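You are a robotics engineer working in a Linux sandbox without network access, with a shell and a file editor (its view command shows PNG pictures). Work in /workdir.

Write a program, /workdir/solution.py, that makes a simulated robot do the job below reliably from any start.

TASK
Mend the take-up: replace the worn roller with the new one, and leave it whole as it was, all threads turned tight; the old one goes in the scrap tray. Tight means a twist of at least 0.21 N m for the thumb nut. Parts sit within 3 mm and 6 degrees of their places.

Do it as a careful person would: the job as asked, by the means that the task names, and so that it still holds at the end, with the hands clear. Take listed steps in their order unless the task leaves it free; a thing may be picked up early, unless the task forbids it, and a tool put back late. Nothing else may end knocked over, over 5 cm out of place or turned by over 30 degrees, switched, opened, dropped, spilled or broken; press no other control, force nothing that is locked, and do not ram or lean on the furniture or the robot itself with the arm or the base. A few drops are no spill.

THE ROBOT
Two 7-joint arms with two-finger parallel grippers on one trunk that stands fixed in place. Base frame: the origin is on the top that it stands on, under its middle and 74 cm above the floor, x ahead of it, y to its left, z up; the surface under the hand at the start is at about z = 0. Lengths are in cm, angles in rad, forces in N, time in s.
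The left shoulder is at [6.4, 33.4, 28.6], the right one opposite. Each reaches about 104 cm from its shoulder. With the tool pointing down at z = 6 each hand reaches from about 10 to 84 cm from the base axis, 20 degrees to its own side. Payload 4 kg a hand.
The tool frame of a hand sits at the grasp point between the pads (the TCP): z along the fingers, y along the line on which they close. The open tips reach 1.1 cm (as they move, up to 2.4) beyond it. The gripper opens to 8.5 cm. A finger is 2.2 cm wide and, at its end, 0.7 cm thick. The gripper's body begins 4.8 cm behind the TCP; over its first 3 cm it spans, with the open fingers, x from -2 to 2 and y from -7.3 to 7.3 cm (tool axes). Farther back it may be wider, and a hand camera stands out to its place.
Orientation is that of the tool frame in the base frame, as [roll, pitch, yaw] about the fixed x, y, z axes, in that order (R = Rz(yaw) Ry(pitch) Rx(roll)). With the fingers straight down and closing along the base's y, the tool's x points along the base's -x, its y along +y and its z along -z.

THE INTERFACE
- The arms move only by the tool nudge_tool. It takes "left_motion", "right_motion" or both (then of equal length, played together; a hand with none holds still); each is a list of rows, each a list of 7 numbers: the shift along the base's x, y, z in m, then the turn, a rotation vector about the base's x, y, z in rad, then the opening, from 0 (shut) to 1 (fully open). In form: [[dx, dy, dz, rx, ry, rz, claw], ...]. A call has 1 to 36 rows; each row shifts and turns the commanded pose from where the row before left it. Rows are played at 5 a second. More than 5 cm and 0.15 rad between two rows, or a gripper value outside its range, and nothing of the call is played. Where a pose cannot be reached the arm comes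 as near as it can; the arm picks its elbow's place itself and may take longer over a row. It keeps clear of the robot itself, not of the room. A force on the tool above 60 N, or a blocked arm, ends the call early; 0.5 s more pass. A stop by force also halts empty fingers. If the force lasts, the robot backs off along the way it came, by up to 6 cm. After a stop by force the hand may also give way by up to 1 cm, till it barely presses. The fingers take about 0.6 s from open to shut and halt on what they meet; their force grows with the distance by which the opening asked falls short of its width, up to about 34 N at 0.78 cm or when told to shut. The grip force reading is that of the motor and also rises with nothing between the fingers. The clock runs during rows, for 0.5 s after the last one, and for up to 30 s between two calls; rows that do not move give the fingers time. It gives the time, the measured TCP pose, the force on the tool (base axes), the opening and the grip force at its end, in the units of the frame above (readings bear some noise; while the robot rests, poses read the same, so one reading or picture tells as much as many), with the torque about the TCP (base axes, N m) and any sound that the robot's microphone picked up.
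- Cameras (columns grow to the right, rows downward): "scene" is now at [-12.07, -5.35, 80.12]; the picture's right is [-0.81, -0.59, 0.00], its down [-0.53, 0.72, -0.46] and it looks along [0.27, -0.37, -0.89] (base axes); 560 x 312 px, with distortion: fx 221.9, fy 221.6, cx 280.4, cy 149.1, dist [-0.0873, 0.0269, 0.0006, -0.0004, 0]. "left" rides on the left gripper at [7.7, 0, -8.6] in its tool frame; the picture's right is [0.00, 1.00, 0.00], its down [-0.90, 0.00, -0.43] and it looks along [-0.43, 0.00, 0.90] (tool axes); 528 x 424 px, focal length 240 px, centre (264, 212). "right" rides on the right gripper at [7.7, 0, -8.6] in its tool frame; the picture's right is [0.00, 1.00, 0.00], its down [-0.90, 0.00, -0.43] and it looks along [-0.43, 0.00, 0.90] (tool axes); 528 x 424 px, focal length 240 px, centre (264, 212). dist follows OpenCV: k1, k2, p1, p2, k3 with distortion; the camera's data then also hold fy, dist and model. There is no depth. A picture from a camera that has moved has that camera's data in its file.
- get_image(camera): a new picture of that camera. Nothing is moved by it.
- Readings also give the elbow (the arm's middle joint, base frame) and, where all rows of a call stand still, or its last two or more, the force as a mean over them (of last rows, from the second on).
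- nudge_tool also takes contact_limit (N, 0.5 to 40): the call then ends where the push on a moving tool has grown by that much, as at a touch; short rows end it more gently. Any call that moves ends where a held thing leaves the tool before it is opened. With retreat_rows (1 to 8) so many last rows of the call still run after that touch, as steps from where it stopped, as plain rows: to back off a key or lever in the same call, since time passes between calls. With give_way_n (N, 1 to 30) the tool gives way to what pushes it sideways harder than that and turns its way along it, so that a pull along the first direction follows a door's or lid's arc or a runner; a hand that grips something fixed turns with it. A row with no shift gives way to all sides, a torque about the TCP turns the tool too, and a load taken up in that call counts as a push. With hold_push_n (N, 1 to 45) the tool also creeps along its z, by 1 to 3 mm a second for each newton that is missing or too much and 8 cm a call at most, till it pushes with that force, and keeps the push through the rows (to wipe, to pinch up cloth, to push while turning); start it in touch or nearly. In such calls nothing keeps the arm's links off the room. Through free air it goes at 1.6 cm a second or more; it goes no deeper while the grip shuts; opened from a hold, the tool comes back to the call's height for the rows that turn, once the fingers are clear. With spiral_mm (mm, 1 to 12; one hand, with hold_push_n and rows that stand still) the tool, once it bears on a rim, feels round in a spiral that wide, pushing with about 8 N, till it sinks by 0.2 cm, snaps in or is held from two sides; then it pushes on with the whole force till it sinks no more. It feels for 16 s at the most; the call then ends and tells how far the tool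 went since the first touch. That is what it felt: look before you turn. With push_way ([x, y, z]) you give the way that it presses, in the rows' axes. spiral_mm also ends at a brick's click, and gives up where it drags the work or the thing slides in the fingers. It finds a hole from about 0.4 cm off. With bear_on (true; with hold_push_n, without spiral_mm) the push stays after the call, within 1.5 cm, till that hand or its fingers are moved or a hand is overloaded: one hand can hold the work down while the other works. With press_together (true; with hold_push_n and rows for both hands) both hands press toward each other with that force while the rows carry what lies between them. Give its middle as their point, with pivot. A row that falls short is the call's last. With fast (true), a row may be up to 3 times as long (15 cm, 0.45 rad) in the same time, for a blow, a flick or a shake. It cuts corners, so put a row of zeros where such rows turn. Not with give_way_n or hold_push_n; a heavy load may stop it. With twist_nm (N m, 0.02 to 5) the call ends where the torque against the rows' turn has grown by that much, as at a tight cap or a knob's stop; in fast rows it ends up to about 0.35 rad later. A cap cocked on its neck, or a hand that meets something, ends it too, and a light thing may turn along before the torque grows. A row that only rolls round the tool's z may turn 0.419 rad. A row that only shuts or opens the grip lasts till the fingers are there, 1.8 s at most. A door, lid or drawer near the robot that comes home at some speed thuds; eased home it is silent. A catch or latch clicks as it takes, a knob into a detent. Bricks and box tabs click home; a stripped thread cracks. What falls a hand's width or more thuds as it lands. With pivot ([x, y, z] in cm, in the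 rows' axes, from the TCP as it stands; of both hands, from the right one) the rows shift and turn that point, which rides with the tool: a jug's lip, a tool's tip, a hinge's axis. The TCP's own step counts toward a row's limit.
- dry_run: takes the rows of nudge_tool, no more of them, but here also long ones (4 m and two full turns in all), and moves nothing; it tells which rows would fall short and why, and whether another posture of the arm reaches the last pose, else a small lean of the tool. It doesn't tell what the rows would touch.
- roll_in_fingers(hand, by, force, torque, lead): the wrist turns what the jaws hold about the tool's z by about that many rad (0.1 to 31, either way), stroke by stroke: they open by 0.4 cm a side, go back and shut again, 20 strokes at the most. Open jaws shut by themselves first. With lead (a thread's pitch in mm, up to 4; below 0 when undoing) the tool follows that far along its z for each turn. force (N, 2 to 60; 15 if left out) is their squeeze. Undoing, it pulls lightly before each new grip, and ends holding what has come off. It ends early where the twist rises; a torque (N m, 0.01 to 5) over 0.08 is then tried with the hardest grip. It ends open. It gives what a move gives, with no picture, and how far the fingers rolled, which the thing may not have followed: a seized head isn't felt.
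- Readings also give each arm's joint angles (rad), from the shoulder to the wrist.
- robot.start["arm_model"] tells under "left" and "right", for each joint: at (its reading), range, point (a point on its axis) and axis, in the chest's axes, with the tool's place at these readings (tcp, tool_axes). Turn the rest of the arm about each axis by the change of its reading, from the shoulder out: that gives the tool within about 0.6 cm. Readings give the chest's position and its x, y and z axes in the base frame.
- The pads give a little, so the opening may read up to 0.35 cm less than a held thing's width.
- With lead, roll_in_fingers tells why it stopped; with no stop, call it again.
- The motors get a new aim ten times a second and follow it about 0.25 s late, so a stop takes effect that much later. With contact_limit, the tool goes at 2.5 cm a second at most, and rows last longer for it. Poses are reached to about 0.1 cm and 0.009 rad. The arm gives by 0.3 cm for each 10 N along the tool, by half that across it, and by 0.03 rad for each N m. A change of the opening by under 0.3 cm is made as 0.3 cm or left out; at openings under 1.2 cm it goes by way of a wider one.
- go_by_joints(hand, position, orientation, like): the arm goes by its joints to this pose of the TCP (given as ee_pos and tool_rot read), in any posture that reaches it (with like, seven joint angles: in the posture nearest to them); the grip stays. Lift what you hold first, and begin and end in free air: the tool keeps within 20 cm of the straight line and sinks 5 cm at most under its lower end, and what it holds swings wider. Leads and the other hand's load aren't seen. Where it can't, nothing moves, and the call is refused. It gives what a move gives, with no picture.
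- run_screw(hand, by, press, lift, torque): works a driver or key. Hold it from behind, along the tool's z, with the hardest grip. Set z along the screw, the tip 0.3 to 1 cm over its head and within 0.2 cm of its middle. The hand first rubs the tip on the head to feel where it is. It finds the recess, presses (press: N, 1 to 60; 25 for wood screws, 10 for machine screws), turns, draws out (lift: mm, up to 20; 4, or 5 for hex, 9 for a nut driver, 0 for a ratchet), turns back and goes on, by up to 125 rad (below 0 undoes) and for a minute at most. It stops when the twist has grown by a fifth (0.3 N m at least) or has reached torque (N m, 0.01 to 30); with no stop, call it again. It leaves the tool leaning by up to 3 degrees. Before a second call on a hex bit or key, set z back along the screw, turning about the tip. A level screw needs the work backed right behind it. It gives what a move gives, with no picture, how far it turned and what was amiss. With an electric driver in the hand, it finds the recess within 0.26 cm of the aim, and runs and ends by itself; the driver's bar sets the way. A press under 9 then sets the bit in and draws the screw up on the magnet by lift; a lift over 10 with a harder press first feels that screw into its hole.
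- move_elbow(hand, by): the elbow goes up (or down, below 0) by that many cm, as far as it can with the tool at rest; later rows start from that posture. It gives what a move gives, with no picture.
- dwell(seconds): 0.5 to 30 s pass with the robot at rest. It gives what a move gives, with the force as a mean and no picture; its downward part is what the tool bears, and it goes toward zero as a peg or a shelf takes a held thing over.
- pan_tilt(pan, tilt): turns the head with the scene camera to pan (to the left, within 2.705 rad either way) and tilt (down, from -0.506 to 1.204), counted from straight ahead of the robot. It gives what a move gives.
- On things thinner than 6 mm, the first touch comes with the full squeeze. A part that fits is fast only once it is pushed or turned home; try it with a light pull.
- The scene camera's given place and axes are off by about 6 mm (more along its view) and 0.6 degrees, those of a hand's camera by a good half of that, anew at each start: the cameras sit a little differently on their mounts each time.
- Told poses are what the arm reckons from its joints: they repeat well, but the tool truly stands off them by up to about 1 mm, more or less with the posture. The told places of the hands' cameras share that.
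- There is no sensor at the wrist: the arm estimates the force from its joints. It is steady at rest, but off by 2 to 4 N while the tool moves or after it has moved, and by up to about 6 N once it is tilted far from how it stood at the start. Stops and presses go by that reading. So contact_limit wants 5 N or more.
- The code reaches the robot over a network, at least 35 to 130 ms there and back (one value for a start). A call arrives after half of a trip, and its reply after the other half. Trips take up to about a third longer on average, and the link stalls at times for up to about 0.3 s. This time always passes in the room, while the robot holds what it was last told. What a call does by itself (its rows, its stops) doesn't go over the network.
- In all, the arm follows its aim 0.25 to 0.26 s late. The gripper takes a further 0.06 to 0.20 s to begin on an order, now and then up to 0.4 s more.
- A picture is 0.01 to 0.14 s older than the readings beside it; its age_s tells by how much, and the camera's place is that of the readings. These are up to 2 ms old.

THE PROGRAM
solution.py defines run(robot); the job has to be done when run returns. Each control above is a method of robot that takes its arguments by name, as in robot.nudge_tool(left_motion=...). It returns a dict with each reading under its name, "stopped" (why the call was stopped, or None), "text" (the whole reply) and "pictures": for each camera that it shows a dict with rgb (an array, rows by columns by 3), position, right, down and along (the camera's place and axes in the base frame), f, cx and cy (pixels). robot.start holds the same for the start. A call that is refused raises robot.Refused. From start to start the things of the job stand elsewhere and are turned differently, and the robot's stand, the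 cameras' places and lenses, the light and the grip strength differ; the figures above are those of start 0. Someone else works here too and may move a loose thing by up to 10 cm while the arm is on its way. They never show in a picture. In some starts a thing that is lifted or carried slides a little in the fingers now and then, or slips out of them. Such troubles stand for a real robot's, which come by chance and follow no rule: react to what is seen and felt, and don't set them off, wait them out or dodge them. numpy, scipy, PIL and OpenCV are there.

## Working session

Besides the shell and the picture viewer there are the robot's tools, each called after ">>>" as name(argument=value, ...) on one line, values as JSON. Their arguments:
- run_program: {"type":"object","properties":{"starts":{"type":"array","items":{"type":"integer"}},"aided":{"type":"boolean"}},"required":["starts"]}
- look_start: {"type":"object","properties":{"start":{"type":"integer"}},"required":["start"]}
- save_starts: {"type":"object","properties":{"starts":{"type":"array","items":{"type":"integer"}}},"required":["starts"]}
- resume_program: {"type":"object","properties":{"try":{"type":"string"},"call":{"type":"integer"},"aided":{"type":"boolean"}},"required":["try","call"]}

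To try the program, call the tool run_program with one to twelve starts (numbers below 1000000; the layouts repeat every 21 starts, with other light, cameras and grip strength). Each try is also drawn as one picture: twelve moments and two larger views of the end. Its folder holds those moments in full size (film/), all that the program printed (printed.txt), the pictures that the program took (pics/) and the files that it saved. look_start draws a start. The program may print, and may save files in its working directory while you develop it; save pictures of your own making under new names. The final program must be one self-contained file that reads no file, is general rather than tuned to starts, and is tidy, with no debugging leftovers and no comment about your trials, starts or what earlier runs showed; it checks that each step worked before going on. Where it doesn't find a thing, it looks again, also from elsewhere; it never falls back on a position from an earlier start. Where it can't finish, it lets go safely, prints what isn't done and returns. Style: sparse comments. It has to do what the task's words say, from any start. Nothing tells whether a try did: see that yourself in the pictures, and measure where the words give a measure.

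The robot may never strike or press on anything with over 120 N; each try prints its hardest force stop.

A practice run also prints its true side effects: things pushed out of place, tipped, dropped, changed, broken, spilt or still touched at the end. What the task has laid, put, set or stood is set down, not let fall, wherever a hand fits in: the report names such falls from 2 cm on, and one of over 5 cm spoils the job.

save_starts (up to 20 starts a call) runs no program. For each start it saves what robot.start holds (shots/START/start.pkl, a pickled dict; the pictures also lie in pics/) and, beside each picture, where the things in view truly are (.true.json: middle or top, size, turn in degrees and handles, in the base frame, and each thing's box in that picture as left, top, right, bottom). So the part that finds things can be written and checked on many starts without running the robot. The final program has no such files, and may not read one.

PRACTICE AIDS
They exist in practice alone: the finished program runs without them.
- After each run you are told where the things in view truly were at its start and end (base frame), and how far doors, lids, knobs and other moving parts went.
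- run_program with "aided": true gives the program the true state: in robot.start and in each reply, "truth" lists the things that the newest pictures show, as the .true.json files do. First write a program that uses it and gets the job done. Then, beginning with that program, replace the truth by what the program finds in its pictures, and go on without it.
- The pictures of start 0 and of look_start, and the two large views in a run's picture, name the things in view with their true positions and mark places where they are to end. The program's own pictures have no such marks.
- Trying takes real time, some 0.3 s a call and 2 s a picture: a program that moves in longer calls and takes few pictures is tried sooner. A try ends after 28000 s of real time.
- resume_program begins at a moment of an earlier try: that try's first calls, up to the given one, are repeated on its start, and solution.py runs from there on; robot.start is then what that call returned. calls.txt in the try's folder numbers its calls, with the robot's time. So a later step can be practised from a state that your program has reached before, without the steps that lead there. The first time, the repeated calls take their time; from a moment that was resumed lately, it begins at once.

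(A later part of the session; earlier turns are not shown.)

```bash
cd /workdir; cat src/c_vision.py
```

```text
# ---------------------------------------------------------------- seeing

# Lightness, red over green and green over blue (the bench top has 1, 0, 0), then their tolerances.
COLOURS = {"yellow": ((0.95, 0.24, 0.70), (0.70, 0.25, 0.42)),
           "green": ((0.55, -0.20, 0.05), (0.50, 0.13, 0.16)),
           "red": ((0.68, 1.05, -0.03), (0.70, 0.60, 0.30)),
           "blue": ((0.80, -0.58, -0.28), (0.80, 0.42, 0.26)),
           "dark": ((0.33, 0.02, -0.04), (0.33, 0.16, 0.20)),
           "brown": ((0.48, 0.27, 0.15), (0.40, 0.20, 0.16)),
           "ink": ((0.35, -0.10, 0.05), (0.35, 0.70, 0.60)),
           "bench": ((1.1, 0.0, 0.0), (0.75, 0.11, 0.11)),
           "cream": ((1.25, 0.04, 0.08), (0.80, 0.09, 0.055))}


def colour_signs(rgb):
    """For each colour a map from -1 (not there) to 1; "shiny" is where the light changes fast."""
    smooth = cv2.GaussianBlur(rgb.astype(np.float32), (0, 0), 0.8) + 4
    light = smooth.mean(2)
    plain = (np.ptp(smooth, axis=2) < 0.3 * light) & (light >= np.percentile(light, 40))
    r, g, b = (smooth / np.median(smooth[plain] if plain.any() else smooth[0], 0)).transpose(2, 0, 1)
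    light = (r + g + b) / 3
    tint = np.dstack([light, (r - g) / light, (g - b) / light])
    signs = {name: 3 - 3 * np.linalg.norm((tint - middle) / spread, axis=2)
             for name, (middle, spread) in COLOURS.items()}
    signs["shiny"] = cv2.morphologyEx(np.log(light), cv2.MORPH_GRADIENT, np.ones((7, 7))) / 0.1 - 2
    return {name: np.clip(sign, -1, 1).astype(np.float32) for name, sign in signs.items()}


def sample(image, uv, method=cv2.INTER_LINEAR):
    uv = uv.astype(np.float32)
    return cv2.remap(image, uv[..., 0], uv[..., 1], method, borderMode=cv2.BORDER_REPLICATE)


class Shot:
    """A picture freed of distortion. Screens are (shape, pose) pairs that may hide things in it."""

    STEP = 4

    def __init__(self, picture, screens, fix):
        self.f, self.centre = picture["f"], np.array([picture["cx"], picture["cy"]]) - 0.5
        rgb = np.asarray(picture["rgb"])
        if picture.get("dist") is not None:
            lens, ideal = (np.array([[self.f, 0, self.centre[0]], [0, fy, self.centre[1]], [0, 0, 1]])
                           for fy in (picture["fy"], self.f))
            rgb = cv2.undistort(rgb, lens, np.array(picture["dist"], float), None, ideal)
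        axes = np.array([picture["right"], picture["down"], picture["along"]]).T
        self.told = pose(picture["position"], rotvec(axes))
        self.camera = self.told @ fix
        self.size = np.array(rgb.shape[1::-1])
        self.tone = cv2.GaussianBlur(np.sqrt(rgb.astype(np.float32) / 255 + 0.02), (0, 0), 0.7)
        self.signs = colour_signs(rgb)
        self.grid = np.dstack(np.meshgrid(*[np.arange(0, n + self.STEP, self.STEP) for n in self.size]))
        self.robot = np.full(self.grid.shape[:2], np.inf)
        self.robot = cv2.erode(self.depths(screens), np.ones((3, 3)))

    def project(self, points, camera=None):
        p = carry(inv(self.camera if camera is None else camera), points)
        return p[..., :2] / np.maximum(p[..., 2:], 0.5) * self.f + self.centre, p[..., 2]

    def layers(self, shape, T):
        """The depth of each solid of a shape on the coarse grid of pixels."""
        rays = np.insert((self.grid.reshape(-1, 2) - self.centre) / self.f, 2, 1, axis=1)
        to_shape = inv(T) @ self.camera
        return shape.depth(to_shape[:3, 3], carry(to_shape, rays)).reshape(-1, *self.grid.shape[:2])

    def depths(self, screens):
        return np.min([self.robot] + [self.layers(*screen).min(0) for screen in screens], 0)

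    def shows(self, uv, depth, nearest):
        inside = (depth > 2) & (uv > 4).all(-1) & (uv < self.size - 5).all(-1)
        cell = np.rint(np.clip(uv, 0, self.size - 1) / self.STEP).astype(int)
        return inside & (depth < nearest[cell[..., 1], cell[..., 0]])

    def edges(self, shape, T, screens):
        """The shape's edge points that should show, their pixels and the normals there."""
        eye = self.camera[:3, 3]
        rows = shape.rows[facing(shape.rows, carry(inv(T), eye))]
        local, along = rows[:, :3], rows[:, 3:6]
        points = carry(T, local)
        uv, depth = self.project(points)
        tangent = self.project(carry(T, local + 0.01 * along))[0] - uv
        seen = self.shows(uv, depth, self.robot) & (np.linalg.norm(tangent, axis=1) * depth > 0.0025 * self.f)
        for other, place in [(shape, T), *screens]:
            shrink, slack = (0.03, 0.12) if other is shape else (-0.03, 0.25)
            first = other.depth(carry(inv(place), eye), carry(inv(place), points[seen]), shrink).min(0)
            seen[seen] = first > 1 - slack / depth[seen]
        return local[seen], uv[seen], unit(tangent[seen])[:, ::-1] * (-1, 1)

    def nearest_edges(self, uv, normals, reach):
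        """How far along each normal the likeliest edge lies, and how strong it is."""
        steps = np.arange(-reach - 1, reach + 1.01, 0.5)
        line = uv[:, None] + steps[:, None] * normals[:, None]
        sideways = normals[:, None, ::-1] * (1, -1)
        profile = sum(sample(self.tone, line + s * sideways, cv2.INTER_CUBIC) for s in (-1, 0, 1)) / 3
        slope = np.linalg.norm(profile[:, 2:] - profile[:, :-2], axis=2)
        before, here, after, steps = slope[:, :-2], slope[:, 1:-1], slope[:, 2:], steps[2:-2]
        strength = np.where((here >= before) & (here > after), np.minimum(here / 0.1, 1), 0)
        best = np.arange(len(uv)), (strength * np.exp(-0.5 * (steps / (0.6 * reach)) ** 2)).argmax(1)
        peak = 0.25 * (before - after)[best] / np.minimum((before - 2 * here + after)[best], -1e-6)
        return steps[best[1]] + np.clip(peak, -0.25, 0.25), strength[best]

    def likeness(self, shape, T, screens):
        """From 0 to 1: how well outline and colours bear out a shape at this pose."""
        _, uv, normals = self.edges(shape, T, screens)
        if len(uv) < min(0.1 * len(shape.rows), 60):
            return 0.0
        offset, strength = self.nearest_edges(uv, normals, 2)
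        outline = (np.exp(-0.5 * offset ** 2) * np.minimum(strength / 0.25, 1)).mean()
        layers = self.layers(shape, T)
        seen = self.shows(self.grid, layers.min(0), self.depths(screens))
        votes = [self.signs[c][v, u] for c, (u, v) in zip(shape.colours[layers.argmin(0)[seen]], self.grid[seen]) if c]
        return outline * min(1, 0.8 + 0.8 * np.mean(votes)) if votes else 0.0

    def candidates(self, thing, screens, around, radius, count=4):
        """Resting poses at which each colour of the thing shows in its place and not round it."""
        cell, reach = np.clip(thing.size / 40, 0.35, 1.0), radius + thing.size / 2 + 2
        steps = np.arange(-reach, reach, cell)
        places = np.dstack(np.meshgrid(around[0] + steps, around[1] + steps))
        nearest = self.depths(screens)

        @functools.lru_cache(None)
        def from_above(colour, height):
            uv, depth = self.project(np.insert(places, 2, height, axis=2))
            return sample(self.signs[colour], uv) * self.shows(uv, depth, nearest)

        def vote(colour, levels, yaw):
            total = 0.0
            for height, weights in levels.items():
                turn = cv2.getRotationMatrix2D((len(weights) // 2,) * 2, -np.degrees(yaw), 1)
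                total += cv2.filter2D(from_above(colour, height), -1, cv2.warpAffine(weights, turn, weights.shape))
            return total

        marks = top_view(thing.shape, thing.rest, cell)
        yaws = np.arange(0, thing.period, np.clip(4 * cell / thing.size, 0.1, 0.5))
        scores = np.array([sum(share * (1 + vote(colour, inside, yaw)) * (1 - vote(colour, around_it, yaw)) / 4
                               for colour, share, inside, around_it in marks) for yaw in yaws])
        score, turn = scores.max(0), yaws[scores.argmax(0)]
        peaks = (score == cv2.dilate(score, np.ones((5, 5)))) & (score > 0.33)
        peaks &= np.linalg.norm(places - around[:2], axis=2) < radius
        found = [(s, flat(*p, 0, a) @ thing.rest) for s, p, a in zip(score[peaks], places[peaks], turn[peaks])]
        return sorted(found, key=lambda f: -f[0])[:count]

    def edge_distances(self):
        """For each of eight directions, how far each pixel is from an edge that runs that way."""
        dx, dy = (cv2.Sobel(self.tone, -1, *order) for order in ((1, 0), (0, 1)))
        way = np.take_along_axis(np.arctan2(dx, -dy), np.hypot(dx, dy).argmax(2)[..., None], 2)[..., 0]
        lines = cv2.Canny(np.uint8(250 * self.tone), 22, 40, L2gradient=True) > 0
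        return np.array([cv2.distanceTransform(np.uint8(~lines | (np.abs(wrap(way - a, np.pi)) > 0.33)), cv2.DIST_L2, 3)
                         for a in np.arange(8) * np.pi / 8])

    def rough_likeness(self, shape, poses, screens, colour, nearest, blur):
        """A quick likeness for many poses, less for those that float or sink in; `blur` is the leeway in cm."""
        rows = shape.sparse
        i, k = np.nonzero(facing(rows, carry(inv(poses), self.camera[None, :3, 3])[:, 0]))
        uv, depth = self.project(carry(poses, rows[:, :3])[i, k])
        du, dv = (self.project(carry(poses, rows[:, :3] + 0.05 * rows[:, 3:6])[i, k])[0] - uv).T
        seen = self.shows(uv, depth, nearest)
        u, v = np.rint(uv[seen]).astype(int).T
        distance = self.edge_distances[np.rint(np.arctan2(dv, du)[seen] * 8 / np.pi).astype(int) % 8, v, u]
        hits = np.exp(-distance / np.maximum(blur * self.f / depth[seen], 1))
        outline = np.bincount(i[seen], hits, len(poses)) / np.bincount(i, 0.25 + 0.75 * seen, len(poses))
        uv, depth = self.project(carry(poses, 0.75 * rows[:40, :3]))
        colours = (1 + (sample(colour, uv) * self.shows(uv, depth, nearest)).mean(1)) / 2
        footing = heights(carry(poses, rows[:40, :3]), screens).min(1)
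        return outline * colours * np.exp(-np.maximum(np.abs(footing - 0.25) - 0.55, 0) / 4)

    def askew_candidates(self, thing, screens, around, radius, rng):
        """Poses at any height and tilt that fit, found by trying many and bettering the best."""
        shape, nearest = thing.shape, self.depths(screens) + 1.5
        colour = np.max([self.signs[c] for c in set(shape.colours)], 0)
        wild = rng.choice([0, 0.25, 1], (400, 1000, 1))
        places = np.r_[around[:2], 0] + rng.normal(0, 0.4 * radius, (400, 1000, 3)) * (1, 1, 0)
        places += UP * (thing.rest[2, 3] + np.abs(rng.normal(0, 7 * wild)))
        uv, depth = self.project(places)
        likely = np.flatnonzero((sample(colour, uv) > 0) & self.shows(uv, depth, nearest))
        if not len(likely):
            return []
        seeds = rng.choice(likely, 24000)
        spin, tilt = UP * rng.uniform(-np.pi, np.pi, (24000, 1)), rng.normal(0, 0.8 * wild.flat[seeds], (3, 24000)).T
        poses = pose(places.reshape(-1, 3)[seeds], spin) @ pose(turn=tilt) @ rng.choice(thing.tumbled, 24000)
        for count, blur in ((300, 0.7), (200, 0.6), (120, 0.45), (80, 0.3), (50, 0.2), (30, 0.15), (20, 0.1)):
            poses = poses.reshape(-1, 16, 4, 4)
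            scores = np.concatenate([self.rough_likeness(shape, chunk, screens, colour, nearest, blur)
                                     for chunk in np.array_split(poses.reshape(-1, 4, 4), 12)]).reshape(-1, 16)
            top = np.argsort(-scores.max(1))[:count]
            best = poses[top, scores[top].argmax(1)]
            poses, steps = np.repeat(best, 16, 0), blur * np.tile(np.linspace(0, 1, 16), count)[:, None]
            sight = unit(poses[:, :3, 3] - self.camera[:3, 3])
            turns = pose(turn=rng.normal(0, steps * thing.looseness))
            poses[:, :3, 3] += rng.normal(0, 0.8 * steps * np.ones(3)) + rng.normal(0, 3 * steps) * sight
            poses = poses @ turns
        return best


def top_view(shape, T, cell):
    """For each colour seen from above: its share, then its cells and those round it, by height."""
    half = int(np.linalg.norm(np.maximum(-shape.low, shape.high)[:2]) / cell) + 5
    steps = np.arange(-half, half + 1) * cell
    ground = corners(steps, steps, (0,))[:, [1, 0, 2]]
    heights = 1e4 * (1 - shape.depth(carry(inv(T), 1e4 * UP), carry(inv(T), ground)))
    top = np.maximum(heights.max(0), -1).reshape(len(steps), -1)
    colours = shape.colours[heights.argmax(0)].reshape(top.shape)
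    patches = {str(c): np.where(colours == c, top, -1) for c in np.unique(colours[top >= 0]) if c}
    total = sum(np.sqrt((patch >= 0).sum()) for patch in patches.values())

    def by_height(cells, height):
        level = np.round(height / (2 * cell)) * 2 * cell
        return {h: np.float32((cells & (level == h)) / cells.sum()) for h in np.unique(level[cells])}

    marks = []
    for colour, patch in patches.items():
        near, far = (cv2.dilate(patch, np.ones((n, n))) for n in (3, 7))
        marks.append((colour, np.sqrt((patch >= 0).sum()) / total,
                      by_height(patch >= 0, patch), by_height((far >= 0) & (near < 0), far)))
    return marks


def refine(shape, T, shots, screens, spread, reaches=(7, 4, 2.5, 2), axes=np.eye(4), camera_spread=(1e-5,) * 6):
    """Fit a shape's edges to pictures. Returns its pose and a correction of the camera's.

    The spreads say how far each may be off: shifts, then turns, the shape's along the given axes.
    """
    middle = pose(T[:3, 3], rotvec(axes))
    spreads, x = np.r_[spread, camera_spread], np.zeros(12)
    cameras = [shot.camera for shot in shots]

    def placed(x):
        return middle @ pose(x[:3], x[3:6]) @ inv(middle) @ T, pose(x[6:9], x[9:])

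    for reach in reaches:
        matches, weights = [], []
        for shot, camera in zip(shots, cameras):
            view = copy.copy(shot)
            view.camera = camera @ placed(x)[1]
            points, uv, normals = view.edges(shape, placed(x)[0], screens)
            if len(points):
                offset, strength = view.nearest_edges(uv, normals, reach)
                matches.append((shot, camera, points, uv + offset[:, None] * normals, normals))
                weights.append(strength)
        if not matches:
            break

        def misses(x):
            place, fix = placed(x)
            return np.concatenate([((shot.project(carry(place, points), camera @ fix)[0] - uv) * normals).sum(1)
                                   for shot, camera, points, uv, normals in matches])

        slopes = (np.stack([misses(x + 1e-5 * e) for e in np.eye(12)], 1) - misses(x)[:, None]) / 1e-5
        for _ in range(4):
            miss = misses(x)
            weighted = slopes.T * np.concatenate(weights) / (1 + (miss / (0.25 * reach)) ** 2) / 1.5
            x -= np.linalg.solve(weighted @ slopes + np.diag(spreads ** -2), weighted @ miss + x / spreads ** 2)
    return placed(x)
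```

```bash
cd /workdir; cat src/d_arm.py
```

```text
# ---------------------------------------------------------------- moving an arm

FULL_OPENING = 8.5


def to_state(T):
    """Place, turn about the vertical and lean: straight lines in these keep a load level."""
    R = T[:3, :3] @ DOWN
    x, y, z, w = Rotation.from_matrix(R).as_quat()
    yaw = wrap(2 * np.arctan2(z, w))
    return np.r_[T[:3, 3], yaw, rotvec(flat(0, 0, 0, -yaw)[:3, :3] @ R)[:2]]


def to_poses(states):
    T = np.tile(np.eye(4), (len(states), 1, 1))
    turn = Rotation.from_rotvec(states[:, 3:4] * UP)
    lean = Rotation.from_rotvec(np.c_[states[:, 4:], np.zeros(len(states))])
    T[:, :3, :3], T[:, :3, 3] = (turn * lean).as_matrix() @ DOWN, states[:, :3]
    return T


def between(a, b, step, turn):
    d = b - a
    angle = abs(d[3]) + np.linalg.norm(d[4:])
    count = int(np.ceil(max(np.linalg.norm(d[:3]) / step, angle / turn, 1e-6)))
    return a + d * np.linspace(0, 1, count + 1)[1:, None]


def apart(a, b):
    return np.linalg.norm((a - b) * (1, 1, 1, 7, 20, 20), axis=-1)


def arrives(states, goal):
    return len(states) > 0 and apart(states[-1], goal) < 1e-6


def search(start, ends, advance, rng):
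    """Grow random trees from the start and from the ends until they meet."""
    trees = [[start]], [[end] for end in ends]

    def grow(tree, target):
        branch = tree[apart(np.array([branch[-1] for branch in tree]), target).argmin()]
        states = advance(branch[-1], target)
        if len(states) > 1 or arrives(states, target):
            tree.append(branch + [states[-1 if arrives(states, target) else -2]])
            return tree[-1]
        return None

    for i in range(500):
        tree, other = trees[i % 2], trees[1 - i % 2]
        target = tree[rng.integers(len(tree))][-1] + rng.normal(0, (9, 9, 7, 1.0, 0.12, 0.12))
        target[2], target[4:] = min(target[2] + 4, 48), target[4:] * rng.uniform(0.3, 1)
        first = grow(tree, target)
        second = first and grow(other, first[-1])
        if second and arrives(second, first[-1]):
            return (first + second[-2::-1])[::1 - 2 * (i % 2)]
    return None


def shortened(path, advance):
    short, i = [path[0]], 0
    while i < len(path) - 1:
        i = next((k for k in range(len(path) - 1, i + 1, -1) if arrives(advance(path[i], path[k]), path[k])), i + 1)
        short.append(path[i])
    return short


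class Arm:
    def __init__(self, cell, side):
        self.cell, self.side = cell, side
        model = cell.robot.start["arm_model"][side]
        joints = np.array(model["point"])
        self.shoulder = np.array([*joints[0, :2], joints[1, 2]]) + cell.reading["chest position"]
        self.upper, self.fore, self.wrist = np.linalg.norm(
            np.diff([joints[1], joints[3], joints[5], model["tcp"]], axis=0), axis=1)
        self.column = Shape([rod(2, (0, self.shoulder[2] + 4), 6.4, at=self.shoulder * (1, 1, 0), drawn=False)])
        self.claw = float(np.clip(self.width / FULL_OPENING, 0, 1))
        self.load, self.refused = None, []
        self.camera_fix = np.eye(4)
        self.rest = self.tool

    def read(self, name):
        return np.array(self.cell.reading[f"{self.side}_{name}"], float)

    @property
    def tool(self):
        return pose(self.read("ee_pos"), Rotation.from_euler("xyz", self.read("tool_rot")).as_rotvec())

    where = tool

    @property
    def width(self):
        return float(self.read("gripper_width"))

    def body(self, at_rest=False):
        T = self.rest if at_rest else self.tool
        elbow = self.posture(T[None])[0][0] if at_rest else self.read("elbow")
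        wrist = carry(T, -self.wrist * UP)
        return Shape([limb(self.shoulder, elbow, 5.8), limb(elbow, wrist, 5.5),
                      limb(wrist, carry(T, -11 * UP), 5.0), limb(*carry(T, corners((0,), (-3.5, 3.5), (-3,))), 4.5),
                      limb(*carry(T, corners((3, 7.6), (0,), (-9.8,))), 2.0)])

    # ---- what the arm can do, reckoned for its elbow-up posture

    def posture(self, T):
        """Elbow, wrist and the slack (about cm) to the nearest joint limit, for each pose."""
        x, z = T[:, :3, 0], T[:, :3, 2]
        wrist = T[:, :3, 3] - self.wrist * z
        span = np.linalg.norm(wrist - self.shoulder, axis=1)
        along = unit(wrist - self.shoulder)
        side = unit(np.cross(UP, along))
        foot = np.clip((span ** 2 + self.upper ** 2 - self.fore ** 2) / (2 * span), -self.upper, self.upper)
        elbow = (self.shoulder + along * foot[:, None]
                 + np.cross(along, side) * np.sqrt(self.upper ** 2 - foot ** 2)[:, None])
        fore = unit(wrist - elbow)
        hinge = unit(np.cross(fore, z))
        bend = np.arccos(np.clip((fore * z).sum(1), -1, 1))
        roll = np.arctan2((x * hinge).sum(1), (x * np.cross(z, hinge)).sum(1))
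        swing = np.arctan2(along[:, 1], along[:, 0])
        slack = np.min([span - 25.2, self.upper + self.fore - 1.2 - span, 20 * (1.95 - bend), 20 * (bend - 0.2),
                        20 * (2.9 - np.abs(roll)), 20 * (2.9 - np.abs(swing)), 20 * (hinge * side).sum(1),
                        np.linalg.norm((wrist - self.shoulder)[:, :2], axis=1) - 15], 0)
        return elbow, wrist, slack

    def clearance(self, T, obstacles, width, load=None, table=True):
        """The least distance (up to 5) from hand, forearm and load to anything, for each pose."""
        balls = hand_balls(width)
        if load is not None:
            balls = np.vstack([balls, np.c_[load, np.zeros(len(load))]])
        points = carry(T, balls[:, :3])
        elbow, wrist, _ = self.posture(T)
        forearm = wrist[:, None] + (elbow - wrist)[:, None] * np.linspace(0.2, 1, 5)[:, None]
        points, radii = np.concatenate([points, forearm], 1), np.r_[balls[:, 3], [5.0] * 5]
        least = np.minimum((points[..., 2] - radii).min(1), 5) if table else np.full(len(T), 5.0)
        for shape, place in obstacles:
            least = np.minimum(least, (shape.distance(carry(inv(place), points), radii + 5) - radii).min(1))
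        return least

    def own_load(self):
        return None if self.load is None else carry(self.load.T, self.load.bulk)

    # ---- playing rows

    def rows(self, poses, claw=None):
        """Rows through these poses from the first on, without piling up rounding errors."""
        poses = np.array(poses)
        shifts = np.diff((poses[:, :3, 3] - poses[0, :3, 3]).round(2), axis=0) / 100
        turns = rotvec(poses[1:, :3, :3] @ poses[:-1, :3, :3].transpose(0, 2, 1))
        return np.c_[shifts, turns, np.full(len(shifts), self.claw if claw is None else claw)].tolist()

    def still(self, count=1):
        return [[0.0] * 6 + [self.claw]] * count

    def closing(self, width):
        return [[0.0] * 6 + [float(np.clip(width / FULL_OPENING, 0, 1))]]

    def turning(self, angle, rise=0.0, claw=0.0):
        count = int(np.ceil(abs(angle) / 0.4))
        heights = np.diff(np.linspace(0, rise, count + 1).round(2)) / 100
        return [[0, 0, z, 0, 0, angle / count, claw] for z in heights]

    def play(self, rows, **options):
        """True if all rows were played."""
        for i in range(0, len(rows), 36):
            reply = self.cell.call("nudge_tool", **{f"{self.side}_motion": rows[i:i + 36]}, **options)
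            self.claw = rows[i:i + 36][-1][6]
            if self.load and (self.width < self.load.width - 1 or "left the tool" in (reply["stopped"] or "")):
                raise Setback(f"the {self.let_go().name} slipped out of the fingers")
            if reply["stopped"] or "out of reach" in reply["text"]:
                return False
        return True

    def let_go(self):
        part, self.load = self.load, None
        part.put(part.where)
        return part

    def set_opening(self, width):
        self.play(self.closing(width))

    def line(self, goal, step=2.0, start=None):
        a, b = to_state(self.tool if start is None else start), to_state(goal)
        b[3] = a[3] + wrap(b[3] - a[3])
        return self.rows(to_poses(np.vstack([a, between(a, b, step, 0.12)])))

    def slide(self, goal, step=2.0, **options):
        return self.play(self.line(goal, step), **options)

    def settle(self, goal, within=0.04, arm=2.0):
        """Work the tool onto a pose; `arm` is how far from the TCP the error counts."""
        for _ in range(6):
            T = self.tool
            off = np.linalg.norm((goal[:3, 3] - T[:3, 3]) * (1, 1, 0.3))
            if off < within and arm * np.linalg.norm(rotvec(inv(T) @ goal)) < within:
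                return
            self.play(self.line(goal, 1.0) + self.still())

    # ---- routes

    def routes(self, goal):
        """Clear routes to a pose as lists of states: over the top if that will do, else found by search."""
        a, b = to_state(self.tool), to_state(goal)
        obstacles, load = self.cell.obstacles(self), self.own_load()
        width = max(self.width, self.claw * FULL_OPENING)

        def measure(states):
            T = to_poses(states)
            return np.stack([self.clearance(T, obstacles, width, load), self.posture(T)[2]])

        def advance(p, q):
            """The states from p toward q as far as they keep the margin, which narrows at the ends."""
            states = between(p, q, 1.5, 0.1)
            away = np.linalg.norm(states[:, None, :3] - np.stack([a, b])[:, :3], axis=2)
            allowed = np.minimum([[margin], [0.0]], (at_ends[:, None] - 0.2 + 0.1 * away).min(2))
            return states[np.cumprod((measure(states) >= allowed).all(0)) > 0]

        at_ends = measure(np.stack([a, b]))
        ends = [b + 2 * np.pi * turns * np.eye(6)[3] for turns in (-1, 0, 1)]
        ends = sorted((end for end in ends if abs(end[3] - a[3]) < 2.6 * np.pi), key=lambda end: apart(a, end))
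        for margin in (2.0, 1.0, 0.4):
            for rise, end in itertools.product((0, 4, 8, 14, 22), ends):
                z = max(a[2], b[2]) + rise
                path = [a, np.r_[a[:2], z, a[3:]], np.r_[end[:2], z, end[3:]], end]
                if z < 50 and all(arrives(advance(p, q), q) for p, q in zip(path, path[1:])):
                    yield shortened(path, advance)
                    break
            for _ in range(2):
                path = search(a, ends, advance, self.cell.rng)
                if path is None:
                    break
                yield shortened(path, advance)

    def reaches(self, states):
        """Ask the robot whether the arm can go through these states."""
        fine = [states[:1]] + [between(p, q, 15, 0.7) for p, q in zip(states, states[1:])]
        rows = self.rows(to_poses(np.vstack(fine)))
        try:
            return "every row is in reach" in self.cell.robot.dry_run(**{f"{self.side}_motion": rows})["text"]
        except self.cell.robot.Refused:
            return False

    def go(self, goal, then=()):
        """Go to a pose round all obstacles; False, unmoved, unless it and those in `then` are in reach."""
        for path in itertools.islice(self.routes(goal), 6):
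            check = np.array([path[-1], *map(to_state, then)])
            check[:, 3] = np.unwrap(check[:, 3])
            if not self.reaches([*path[:-1], *check]):
                continue
            states = [path[0]]
            for p, q in zip(path, path[1:]):
                leg = between(p, q, 3.0 if self.load else 4.0, 0.14)
                before = leg[-2] if len(leg) > 1 else p
                states += [*leg[:-1], 0.3 * before + 0.7 * q, q, q]
            if not self.play(self.rows(to_poses(np.array(states)))) and gap(self.tool, goal) > 1:
                raise Setback(f"the {self.side} arm was stopped on its way")
            return True
        self.refused.append(then[0] if len(then) else goal)
        return False
```

```bash
cd /workdir; cat src/e_cell.py
```

```text
# ---------------------------------------------------------------- knowing where things are

# How far a pose may be from where it is expected: shifts, then turns.
ON_BENCH = np.array([0.6, 0.6, 0.1, 0.004, 0.004, 0.06])
IN_FRAME = np.array([0.15, 0.15, 0.3, 0.03, 0.03, 0.03])
IN_TRAY = np.array([0.6, 0.6, 0.3, 0.02, 0.02, 0.06])
IN_HAND = np.array([0.35, 0.1, 0.3, 0.03, 0.08, 0.02])
CAMERA_MOUNT = np.array([0.35, 0.35, 0.5, 0.008, 0.008, 0.008])
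LIKELY, FAIR, SURE = 0.5, 0.62, 0.8
GROUND = np.insert(np.dstack(np.meshgrid(*[np.arange(-80.0, 81)] * 2)), 2, 0, axis=2)


def best(*finds):
    return max(finds, key=lambda find: find[0])


class Cell:
    """The robot, the things round it, and the looking that keeps track of them."""

    def __init__(self, robot):
        self.robot, self.reading = robot, robot.start
        self.arms = [Arm(self, "left"), Arm(self, "right")]
        self.fixtures = [(shape, np.eye(4)) for shape in [mast_shape()] + [arm.column for arm in self.arms]]
        self.wall = []
        self.frame, self.tray = Thing("take-up", frame_shape()), Thing("scrap tray", tray_shape())
        self.leaflet = Thing("leaflet", leaflet_shape(), period=2 * np.pi)
        self.worn, self.new = roller("worn roller", "brown", 3.7), roller("new roller", "blue", 3.7)
        self.steel, self.bar = roller("steel roller", "shiny", 7.9), bridge_bar()
        self.nuts = [thumb_nut("first thumb nut", -1), thumb_nut("second thumb nut", 1)]
        self.parts = [self.new, self.worn, self.steel, self.bar, *self.nuts]
        self.things = [self.leaflet, self.frame, self.tray, *self.parts]
        for part in self.parts[1:]:
            part.T, part.holder = part.seat, self.frame
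        self.bench_votes = np.zeros(GROUND.shape[:2], np.float32)
        self.rng = np.random.default_rng(0)

    def call(self, control, **arguments):
        self.reading = getattr(self.robot, control)(**arguments)
        return self.reading

    def other(self, arm):
        return self.arms[arm is self.arms[0]]

    def placed(self, *skip):
        """Shape and pose of each thing whose place is known."""
        return [(t.shape, t.where) for t in self.things if t.known and t not in skip]

    def obstacles(self, arm, *skip, at_rest=False):
        return self.fixtures + self.wall + [(self.other(arm).body(at_rest), np.eye(4))] + self.placed(arm.load, *skip)

    def whole(self):
        """The take-up with the parts that are in it, as one thing."""
        members = [(part.shape, part.T) for part in self.parts if part.holder is self.frame]
        return Thing(self.frame.name, joined([(self.frame.shape, np.eye(4))] + members))

    def screens(self, thing):
        inside = [part for part in self.parts if part.holder is thing]
        return self.placed(thing, *inside)

    # ---- pictures

    def develop(self, picture, arm):
        hands = [(gripper_shape(round(a.width, 1)), a.tool) if a is arm else (a.body(), np.eye(4)) for a in self.arms]
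        return Shot(picture, self.fixtures + hands, arm.camera_fix if arm else np.eye(4))

    def shoot(self, arm=None):
        self.call("dwell", seconds=0.5)
        camera = arm.side if arm else "scene"
        return self.develop(self.robot.get_image(camera=camera)["pictures"][camera], arm)

    def glance(self, point):
        """A picture from the head, turned toward a point."""
        x, y, z = np.r_[point[:2], 0] - self.robot.start["pictures"]["scene"]["position"]
        self.call("pan_tilt", pan=float(np.clip(np.arctan2(y, x), -2.7, 2.7)),
                  tilt=float(min(np.arctan2(-z, np.hypot(x, y)), 1.2)))
        return self.shoot()

    def views(self, arm, point, distance):
        """Clear tool poses, one for each heading, that show a point well above the fingers."""
        yaws = np.arange(0, 2 * np.pi, np.pi / 8)
        options = [(yaw, pitch, ahead) for pitch in (0, -0.25, 0.25, -0.5) for ahead in (0.15, -0.1, 0.4) for yaw in yaws]
        T = np.array([tool_pose(point, yaw, pitch) @ pose((ahead * distance - 4, 0, -distance))
                      for yaw, pitch, ahead in options])
        obstacles = self.obstacles(arm, at_rest=True)
        good = (arm.posture(T)[2] > 1) & (arm.clearance(T, obstacles, FULL_OPENING) > 2.5)
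        best = {}
        for (yaw, *_), tool in zip(itertools.compress(options, good), T[good]):
            eye = carry(tool, np.array([7.7, 0, -8.6]))
            if all(shape.depth(carry(inv(at), eye), carry(inv(at), point[None])).min() > 0.8 for shape, at in obstacles):
                best.setdefault(yaw, tool)
        return list(best.values())

    def take_turn(self, arm):
        """Make room for an arm by sending the other one to its rest."""
        other = self.other(arm)
        if gap(other.tool, other.rest) > 3 and not other.go(other.rest):
            raise Setback(f"the {other.side} arm cannot get out of the way")

    def look_at(self, point, distance):
        """A picture of a point from whichever hand can get a view of it."""
        for arm in sorted(self.arms, key=lambda a: gap(a.tool, pose(point)) + 30 * (gap(a.tool, a.rest) < 3)):
            views = self.views(arm, point, distance)
            views.sort(key=lambda T: np.linalg.norm(rotvec(inv(arm.tool) @ T)) + self.rng.uniform(0, 2))
            if views:
                self.take_turn(arm)
                arm.set_opening(FULL_OPENING)
                if any(arm.go(view) for view in views[:4]):
                    return self.shoot(arm)
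        return None

    def map_bench(self, shots):
        for shot in shots:
            uv, depth = shot.project(GROUND)
            seen = shot.shows(uv, depth, cv2.erode(shot.depths(self.placed()), np.ones((3, 3))))
            self.bench_votes += np.minimum(sample(shot.signs["bench"], uv), 0.6) * seen

    def bench_margins(self):
        """How far each place is from the end of what was seen as bench or lies between things on it."""
        feet = np.vstack([carry(T, shape.corners) for shape, T in self.fixtures + self.placed()])
        sides = ConvexHull(feet[feet[:, 2] < 1, :2]).equations
        between_things = (GROUND[..., :2] @ sides[:, :2].T + sides[:, 2]).max(-1) < 1
        bench = np.uint8(between_things | (cv2.medianBlur(self.bench_votes, 5) > 0.2))
        pieces = cv2.connectedComponents(cv2.morphologyEx(bench, cv2.MORPH_OPEN, np.ones((7, 7))))[1]
        return cv2.distanceTransform(np.uint8(pieces == np.median(pieces[between_things])), cv2.DIST_L2, 5)

    # ---- finding things

    def fit(self, shape, guess, shot, screens, spread, axes=np.eye(4), spin=0.0, tries=5):
        """The likeness and pose of the best fit from a guess and from poses round it."""
        found, middle = (0.0, guess), pose(guess[:3, 3], rotvec(axes))
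        for i in range(tries):
            off = self.rng.normal(0, spread) * (i > 0)
            start = middle @ pose(off[:3], off[3:]) @ inv(middle) @ guess @ flat(0, 0, 0, spin * i)
            T = refine(shape, start, [shot], screens, spread, axes=axes)[0]
            found = best(found, (shot.likeness(shape, T, screens), T))
            if found[0] > SURE and (i >= 2 or not spin):
                break
        return found

    def possible(self, thing, T):
        """True if a thing at this pose rests on something and is not inside anything."""
        gaps = heights(carry(T, thing.shape.sparse[:, :3]), self.screens(thing))
        return gaps.min() < 0.9 and (gaps < -0.5).mean() < 0.06

    def fit_loose(self, thing, guess, shot, askew, tries=5):
        """The likeness and pose of a thing that nothing holds, lying flat or askew."""
        model = self.whole() if thing is self.frame else thing
        likeness, T = self.fit(model.shape, guess if askew else thing.resting(guess), shot, self.screens(thing),
                               np.r_[0.5, 0.5, 0.5, 0.3 * thing.looseness] if askew else ON_BENCH,
                               guess if askew else np.eye(4),
                               np.pi / 12 * (thing in self.nuts), tries)
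        T = thing.upright(T) if askew else thing.resting(T)
        return (likeness - 0.07 * askew) * (thing not in self.parts or self.possible(thing, T)), T

    def match(self, thing, shot):
        """The likeness and pose of a thing near where it is thought to be."""
        if thing.holder is None:
            found = self.fit_loose(thing, thing.T, shot, False)
            if thing in self.parts and (thing.askew or found[0] < SURE):
                return best(found, self.fit_loose(thing, thing.T, shot, True))
            return found
        held = thing.holder in self.arms
        return self.fit(thing.shape, thing.where, shot, self.placed(thing),
                        IN_HAND if held else IN_FRAME if thing.holder is self.frame else IN_TRAY,
                        thing.holder.where, np.pi / 12 * (thing in self.nuts))

    def track(self, thing, shot):
        """Bring a thing's pose up to date; False if the picture does not show it near there."""
        likeness, T = self.match(thing, shot)
        if thing.holder is self.frame:
            return likeness > LIKELY and gap(T, thing.where) < 0.6 and T[2, 2] > np.cos(0.1)
        if likeness > LIKELY:
            thing.put(T, thing.holder)
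        return likeness > LIKELY

    def is_home(self, part, shot):
        """True if a part is in its place in the take-up, or has dropped back into it."""
        before = part.T, part.holder
        if part.holder is not self.frame:
            part.T, part.holder = part.slot, self.frame
        if self.track(part, shot):
            return True
        part.T, part.holder = before
        return False

    def spot(self, thing, shots, around, radius):
        """Search pictures for a thing, first lying flat on the bench and then, if it is a part, askew."""
        model, screens, finds = self.whole() if thing is self.frame else thing, self.screens(thing), []
        for shot in shots:
            lost = thing in self.parts and thing.known
            if lost and gap(pose(around), self.frame.T) < 24 and self.is_home(thing, shot):
                return True
            for score, guess in shot.candidates(model, screens, around, radius):
                likeness, T = self.fit_loose(thing, guess, shot, False, 3)
                finds.append((likeness * (likeness > LIKELY) * (0.5 + 0.5 * score), T))
                if likeness > SURE:
                    break
            else:
                near = lost and gap(shot.camera, pose(around)) < 55
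                for guess in shot.askew_candidates(thing, screens, around, radius, self.rng) if near else []:
                    likeness, T = best(*[self.fit_loose(thing, thing.upright(guess), shot, askew, 1) for askew in (0, 1)])
                    finds.append((likeness * (likeness > FAIR), T))
        score, T = best((0, None), *finds)
        if score == 0:
            return False
        if thing.known and thing.period == np.pi and T[:3, 0] @ thing.where[:3, 0] < 0:
            T = T @ flat(0, 0, 0, np.pi)
        thing.put(T)
        if thing in self.parts and self.tray.known:
            if (np.abs(carry(inv(self.tray.T) @ T, thing.outline)) < self.tray.shape.high + (0, 0, 0.3)).all():
                thing.put(T, self.tray)
        return True

    def find(self, thing, shots=(), hands=True):
        """Search these pictures for a thing, then look wherever it could still be hidden."""
        known = thing.T is not None
        around, radius = (thing.where[:3, 3], 30) if known else (np.array([22.0, 0, 0]), 62)
        steps = np.arange(-radius, radius + 1, 4.0)
        unseen = corners(around[0] + steps, around[1] + steps, (2,))
        unseen = unseen[np.linalg.norm((unseen - around)[:, :2], axis=1) < radius]
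        for shape, T in self.fixtures + self.wall + self.screens(thing):
            unseen = unseen[shape.distance(carry(inv(T), unseen), 2) > 1]
        pending = list(shots)
        for attempt in range(14):
            if pending and self.spot(thing, pending, around, radius):
                return
            for shot in pending:
                uv, depth = shot.project(unseen)
                margin = np.ones((5, 5))
                sharp = thing.size * shot.f > 18 * depth
                unseen = unseen[~(sharp & shot.shows(uv, depth, cv2.erode(shot.depths(self.screens(thing)), margin)))]
            if not len(unseen):
                break
            near = np.linalg.norm(unseen[:, None] - unseen, axis=2) < 10
            focus = around if known or self.frame.T is None else self.frame.T[:3, 3]
            i = (near.sum(1) ** 0.5 * np.exp(-np.linalg.norm(unseen - focus, axis=1) / (0.3 * radius))).argmax()
            shot = self.look_at(unseen[i], 18 + thing.size) if hands else self.glance(unseen[i])
            pending, unseen = [shot] if shot else [], unseen[np.linalg.norm(unseen - unseen[i], axis=1) > 5]
        raise Trouble(f"the {thing.name} is nowhere to be seen")

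    def still_there(self, thing, shot):
        before = thing.where
        return self.track(thing, shot) and gap(before, thing.where) < 1.5

    def calibrate(self, arm):
        """Learn how a hand's camera sits on its mount from views round the take-up; True if they agree."""
        model, shots, yaws = self.whole(), [], []
        self.take_turn(arm)
        for _ in range(4):
            views = self.views(arm, carry(self.frame.T, 7 * UP), 15)
            views = [T for T in views if all(abs(wrap(heading(T) - yaw)) > 1.1 for yaw in yaws)]
            views.sort(key=lambda T: 9 * (1 + T[2, 2]) + 0.2 * abs(wrap(heading(T) - heading(arm.tool))))
            if not any(arm.go(view) for view in views[:4]):
                break
            shot = self.shoot(arm)
            if not self.spot(self.frame, [shot], self.frame.T[:3, 3], 4):
                self.find(self.frame, [shot])
                return False
            shots.append(shot)
            yaws.append(heading(arm.tool))
        if len(shots) < 2:
            return False
        level = flat(*self.frame.T[:2, 3], 0, heading(self.frame.T))
        T, fix = refine(model.shape, level, shots, self.screens(self.frame), (1, 1, 0.03, 0.001, 0.001, 0.1),
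                        (12, 9, 6, 4, 3, 2, 2), camera_spread=CAMERA_MOUNT)
        self.frame.T, arm.camera_fix = T, arm.camera_fix @ fix
        for shot in shots:
            shot.camera = shot.camera @ fix
        for thing in (self.leaflet, self.tray, self.new):
            self.track(thing, max(shots, key=lambda s: len(s.edges(thing.shape, thing.T, self.screens(thing))[0])))
        self.map_bench(shots)
        return min(shot.likeness(model.shape, T, self.screens(self.frame)) for shot in shots) > LIKELY

    def survey(self):
        pictures = self.robot.start["pictures"]
        shots = [self.develop(pictures["scene"], None)] + [self.develop(pictures[a.side], a) for a in self.arms]
        self.find(self.leaflet, shots, hands=False)
        self.wall = self.wall_behind(self.leaflet)
        self.find(self.frame, shots, hands=False)
        for arm in self.arms:
            arm.rest = self.resting_pose(arm)
        self.find(self.tray, shots)
        self.find(self.new, shots)
        if abs(wrap(heading(self.new.T) - heading(self.frame.T))) > np.pi / 2:
            self.new.T = self.new.T @ flat(0, 0, 0, np.pi)
        self.map_bench(shots)

    def wall_behind(self, leaflet):
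        """Nothing is known to be free behind the leaflet, but for the room the hands start in."""
        balls = hand_balls(FULL_OPENING)
        hands = max((carry(inv(leaflet.T) @ a.tool, balls[:, :3])[:, 1] + balls[:, 3]).max() for a in self.arms)
        back, top = leaflet.shape.high[1:]
        return [(Shape([box((-150, 150), (back - 2, 60), (0, top - 2), drawn=False),
                        box((-150, 150), (max(back, hands + 1), 60), (0, 150), drawn=False)]), leaflet.T)]

    def resting_pose(self, arm):
        """A pose high up near the arm's start, well clear of the take-up and of the other arm."""
        start = arm.tool
        steps = np.arange(-24, 25, 4)
        T = np.array([tool_pose((x, y, 38), yaw) for x in start[0, 3] + steps for y in start[1, 3] + steps
                      for yaw in np.arange(0, 2 * np.pi, np.pi / 6)])
        room = np.minimum(arm.posture(T)[2], arm.clearance(T, self.obstacles(arm), FULL_OPENING))
        apart = np.linalg.norm(T[:, :2, 3] - self.frame.T[:2, 3], axis=1)
        outward = (T[:, :2, 0] * unit(T[:, :2, 3] - arm.shoulder[:2])).sum(1)
        return T[(5 * np.minimum(room, 4) + 0.2 * np.minimum(apart, 60) - 0.1 * np.linalg.norm(T[:, :3, 3] - start[:3, 3], axis=1) + outward).argmax()]
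```

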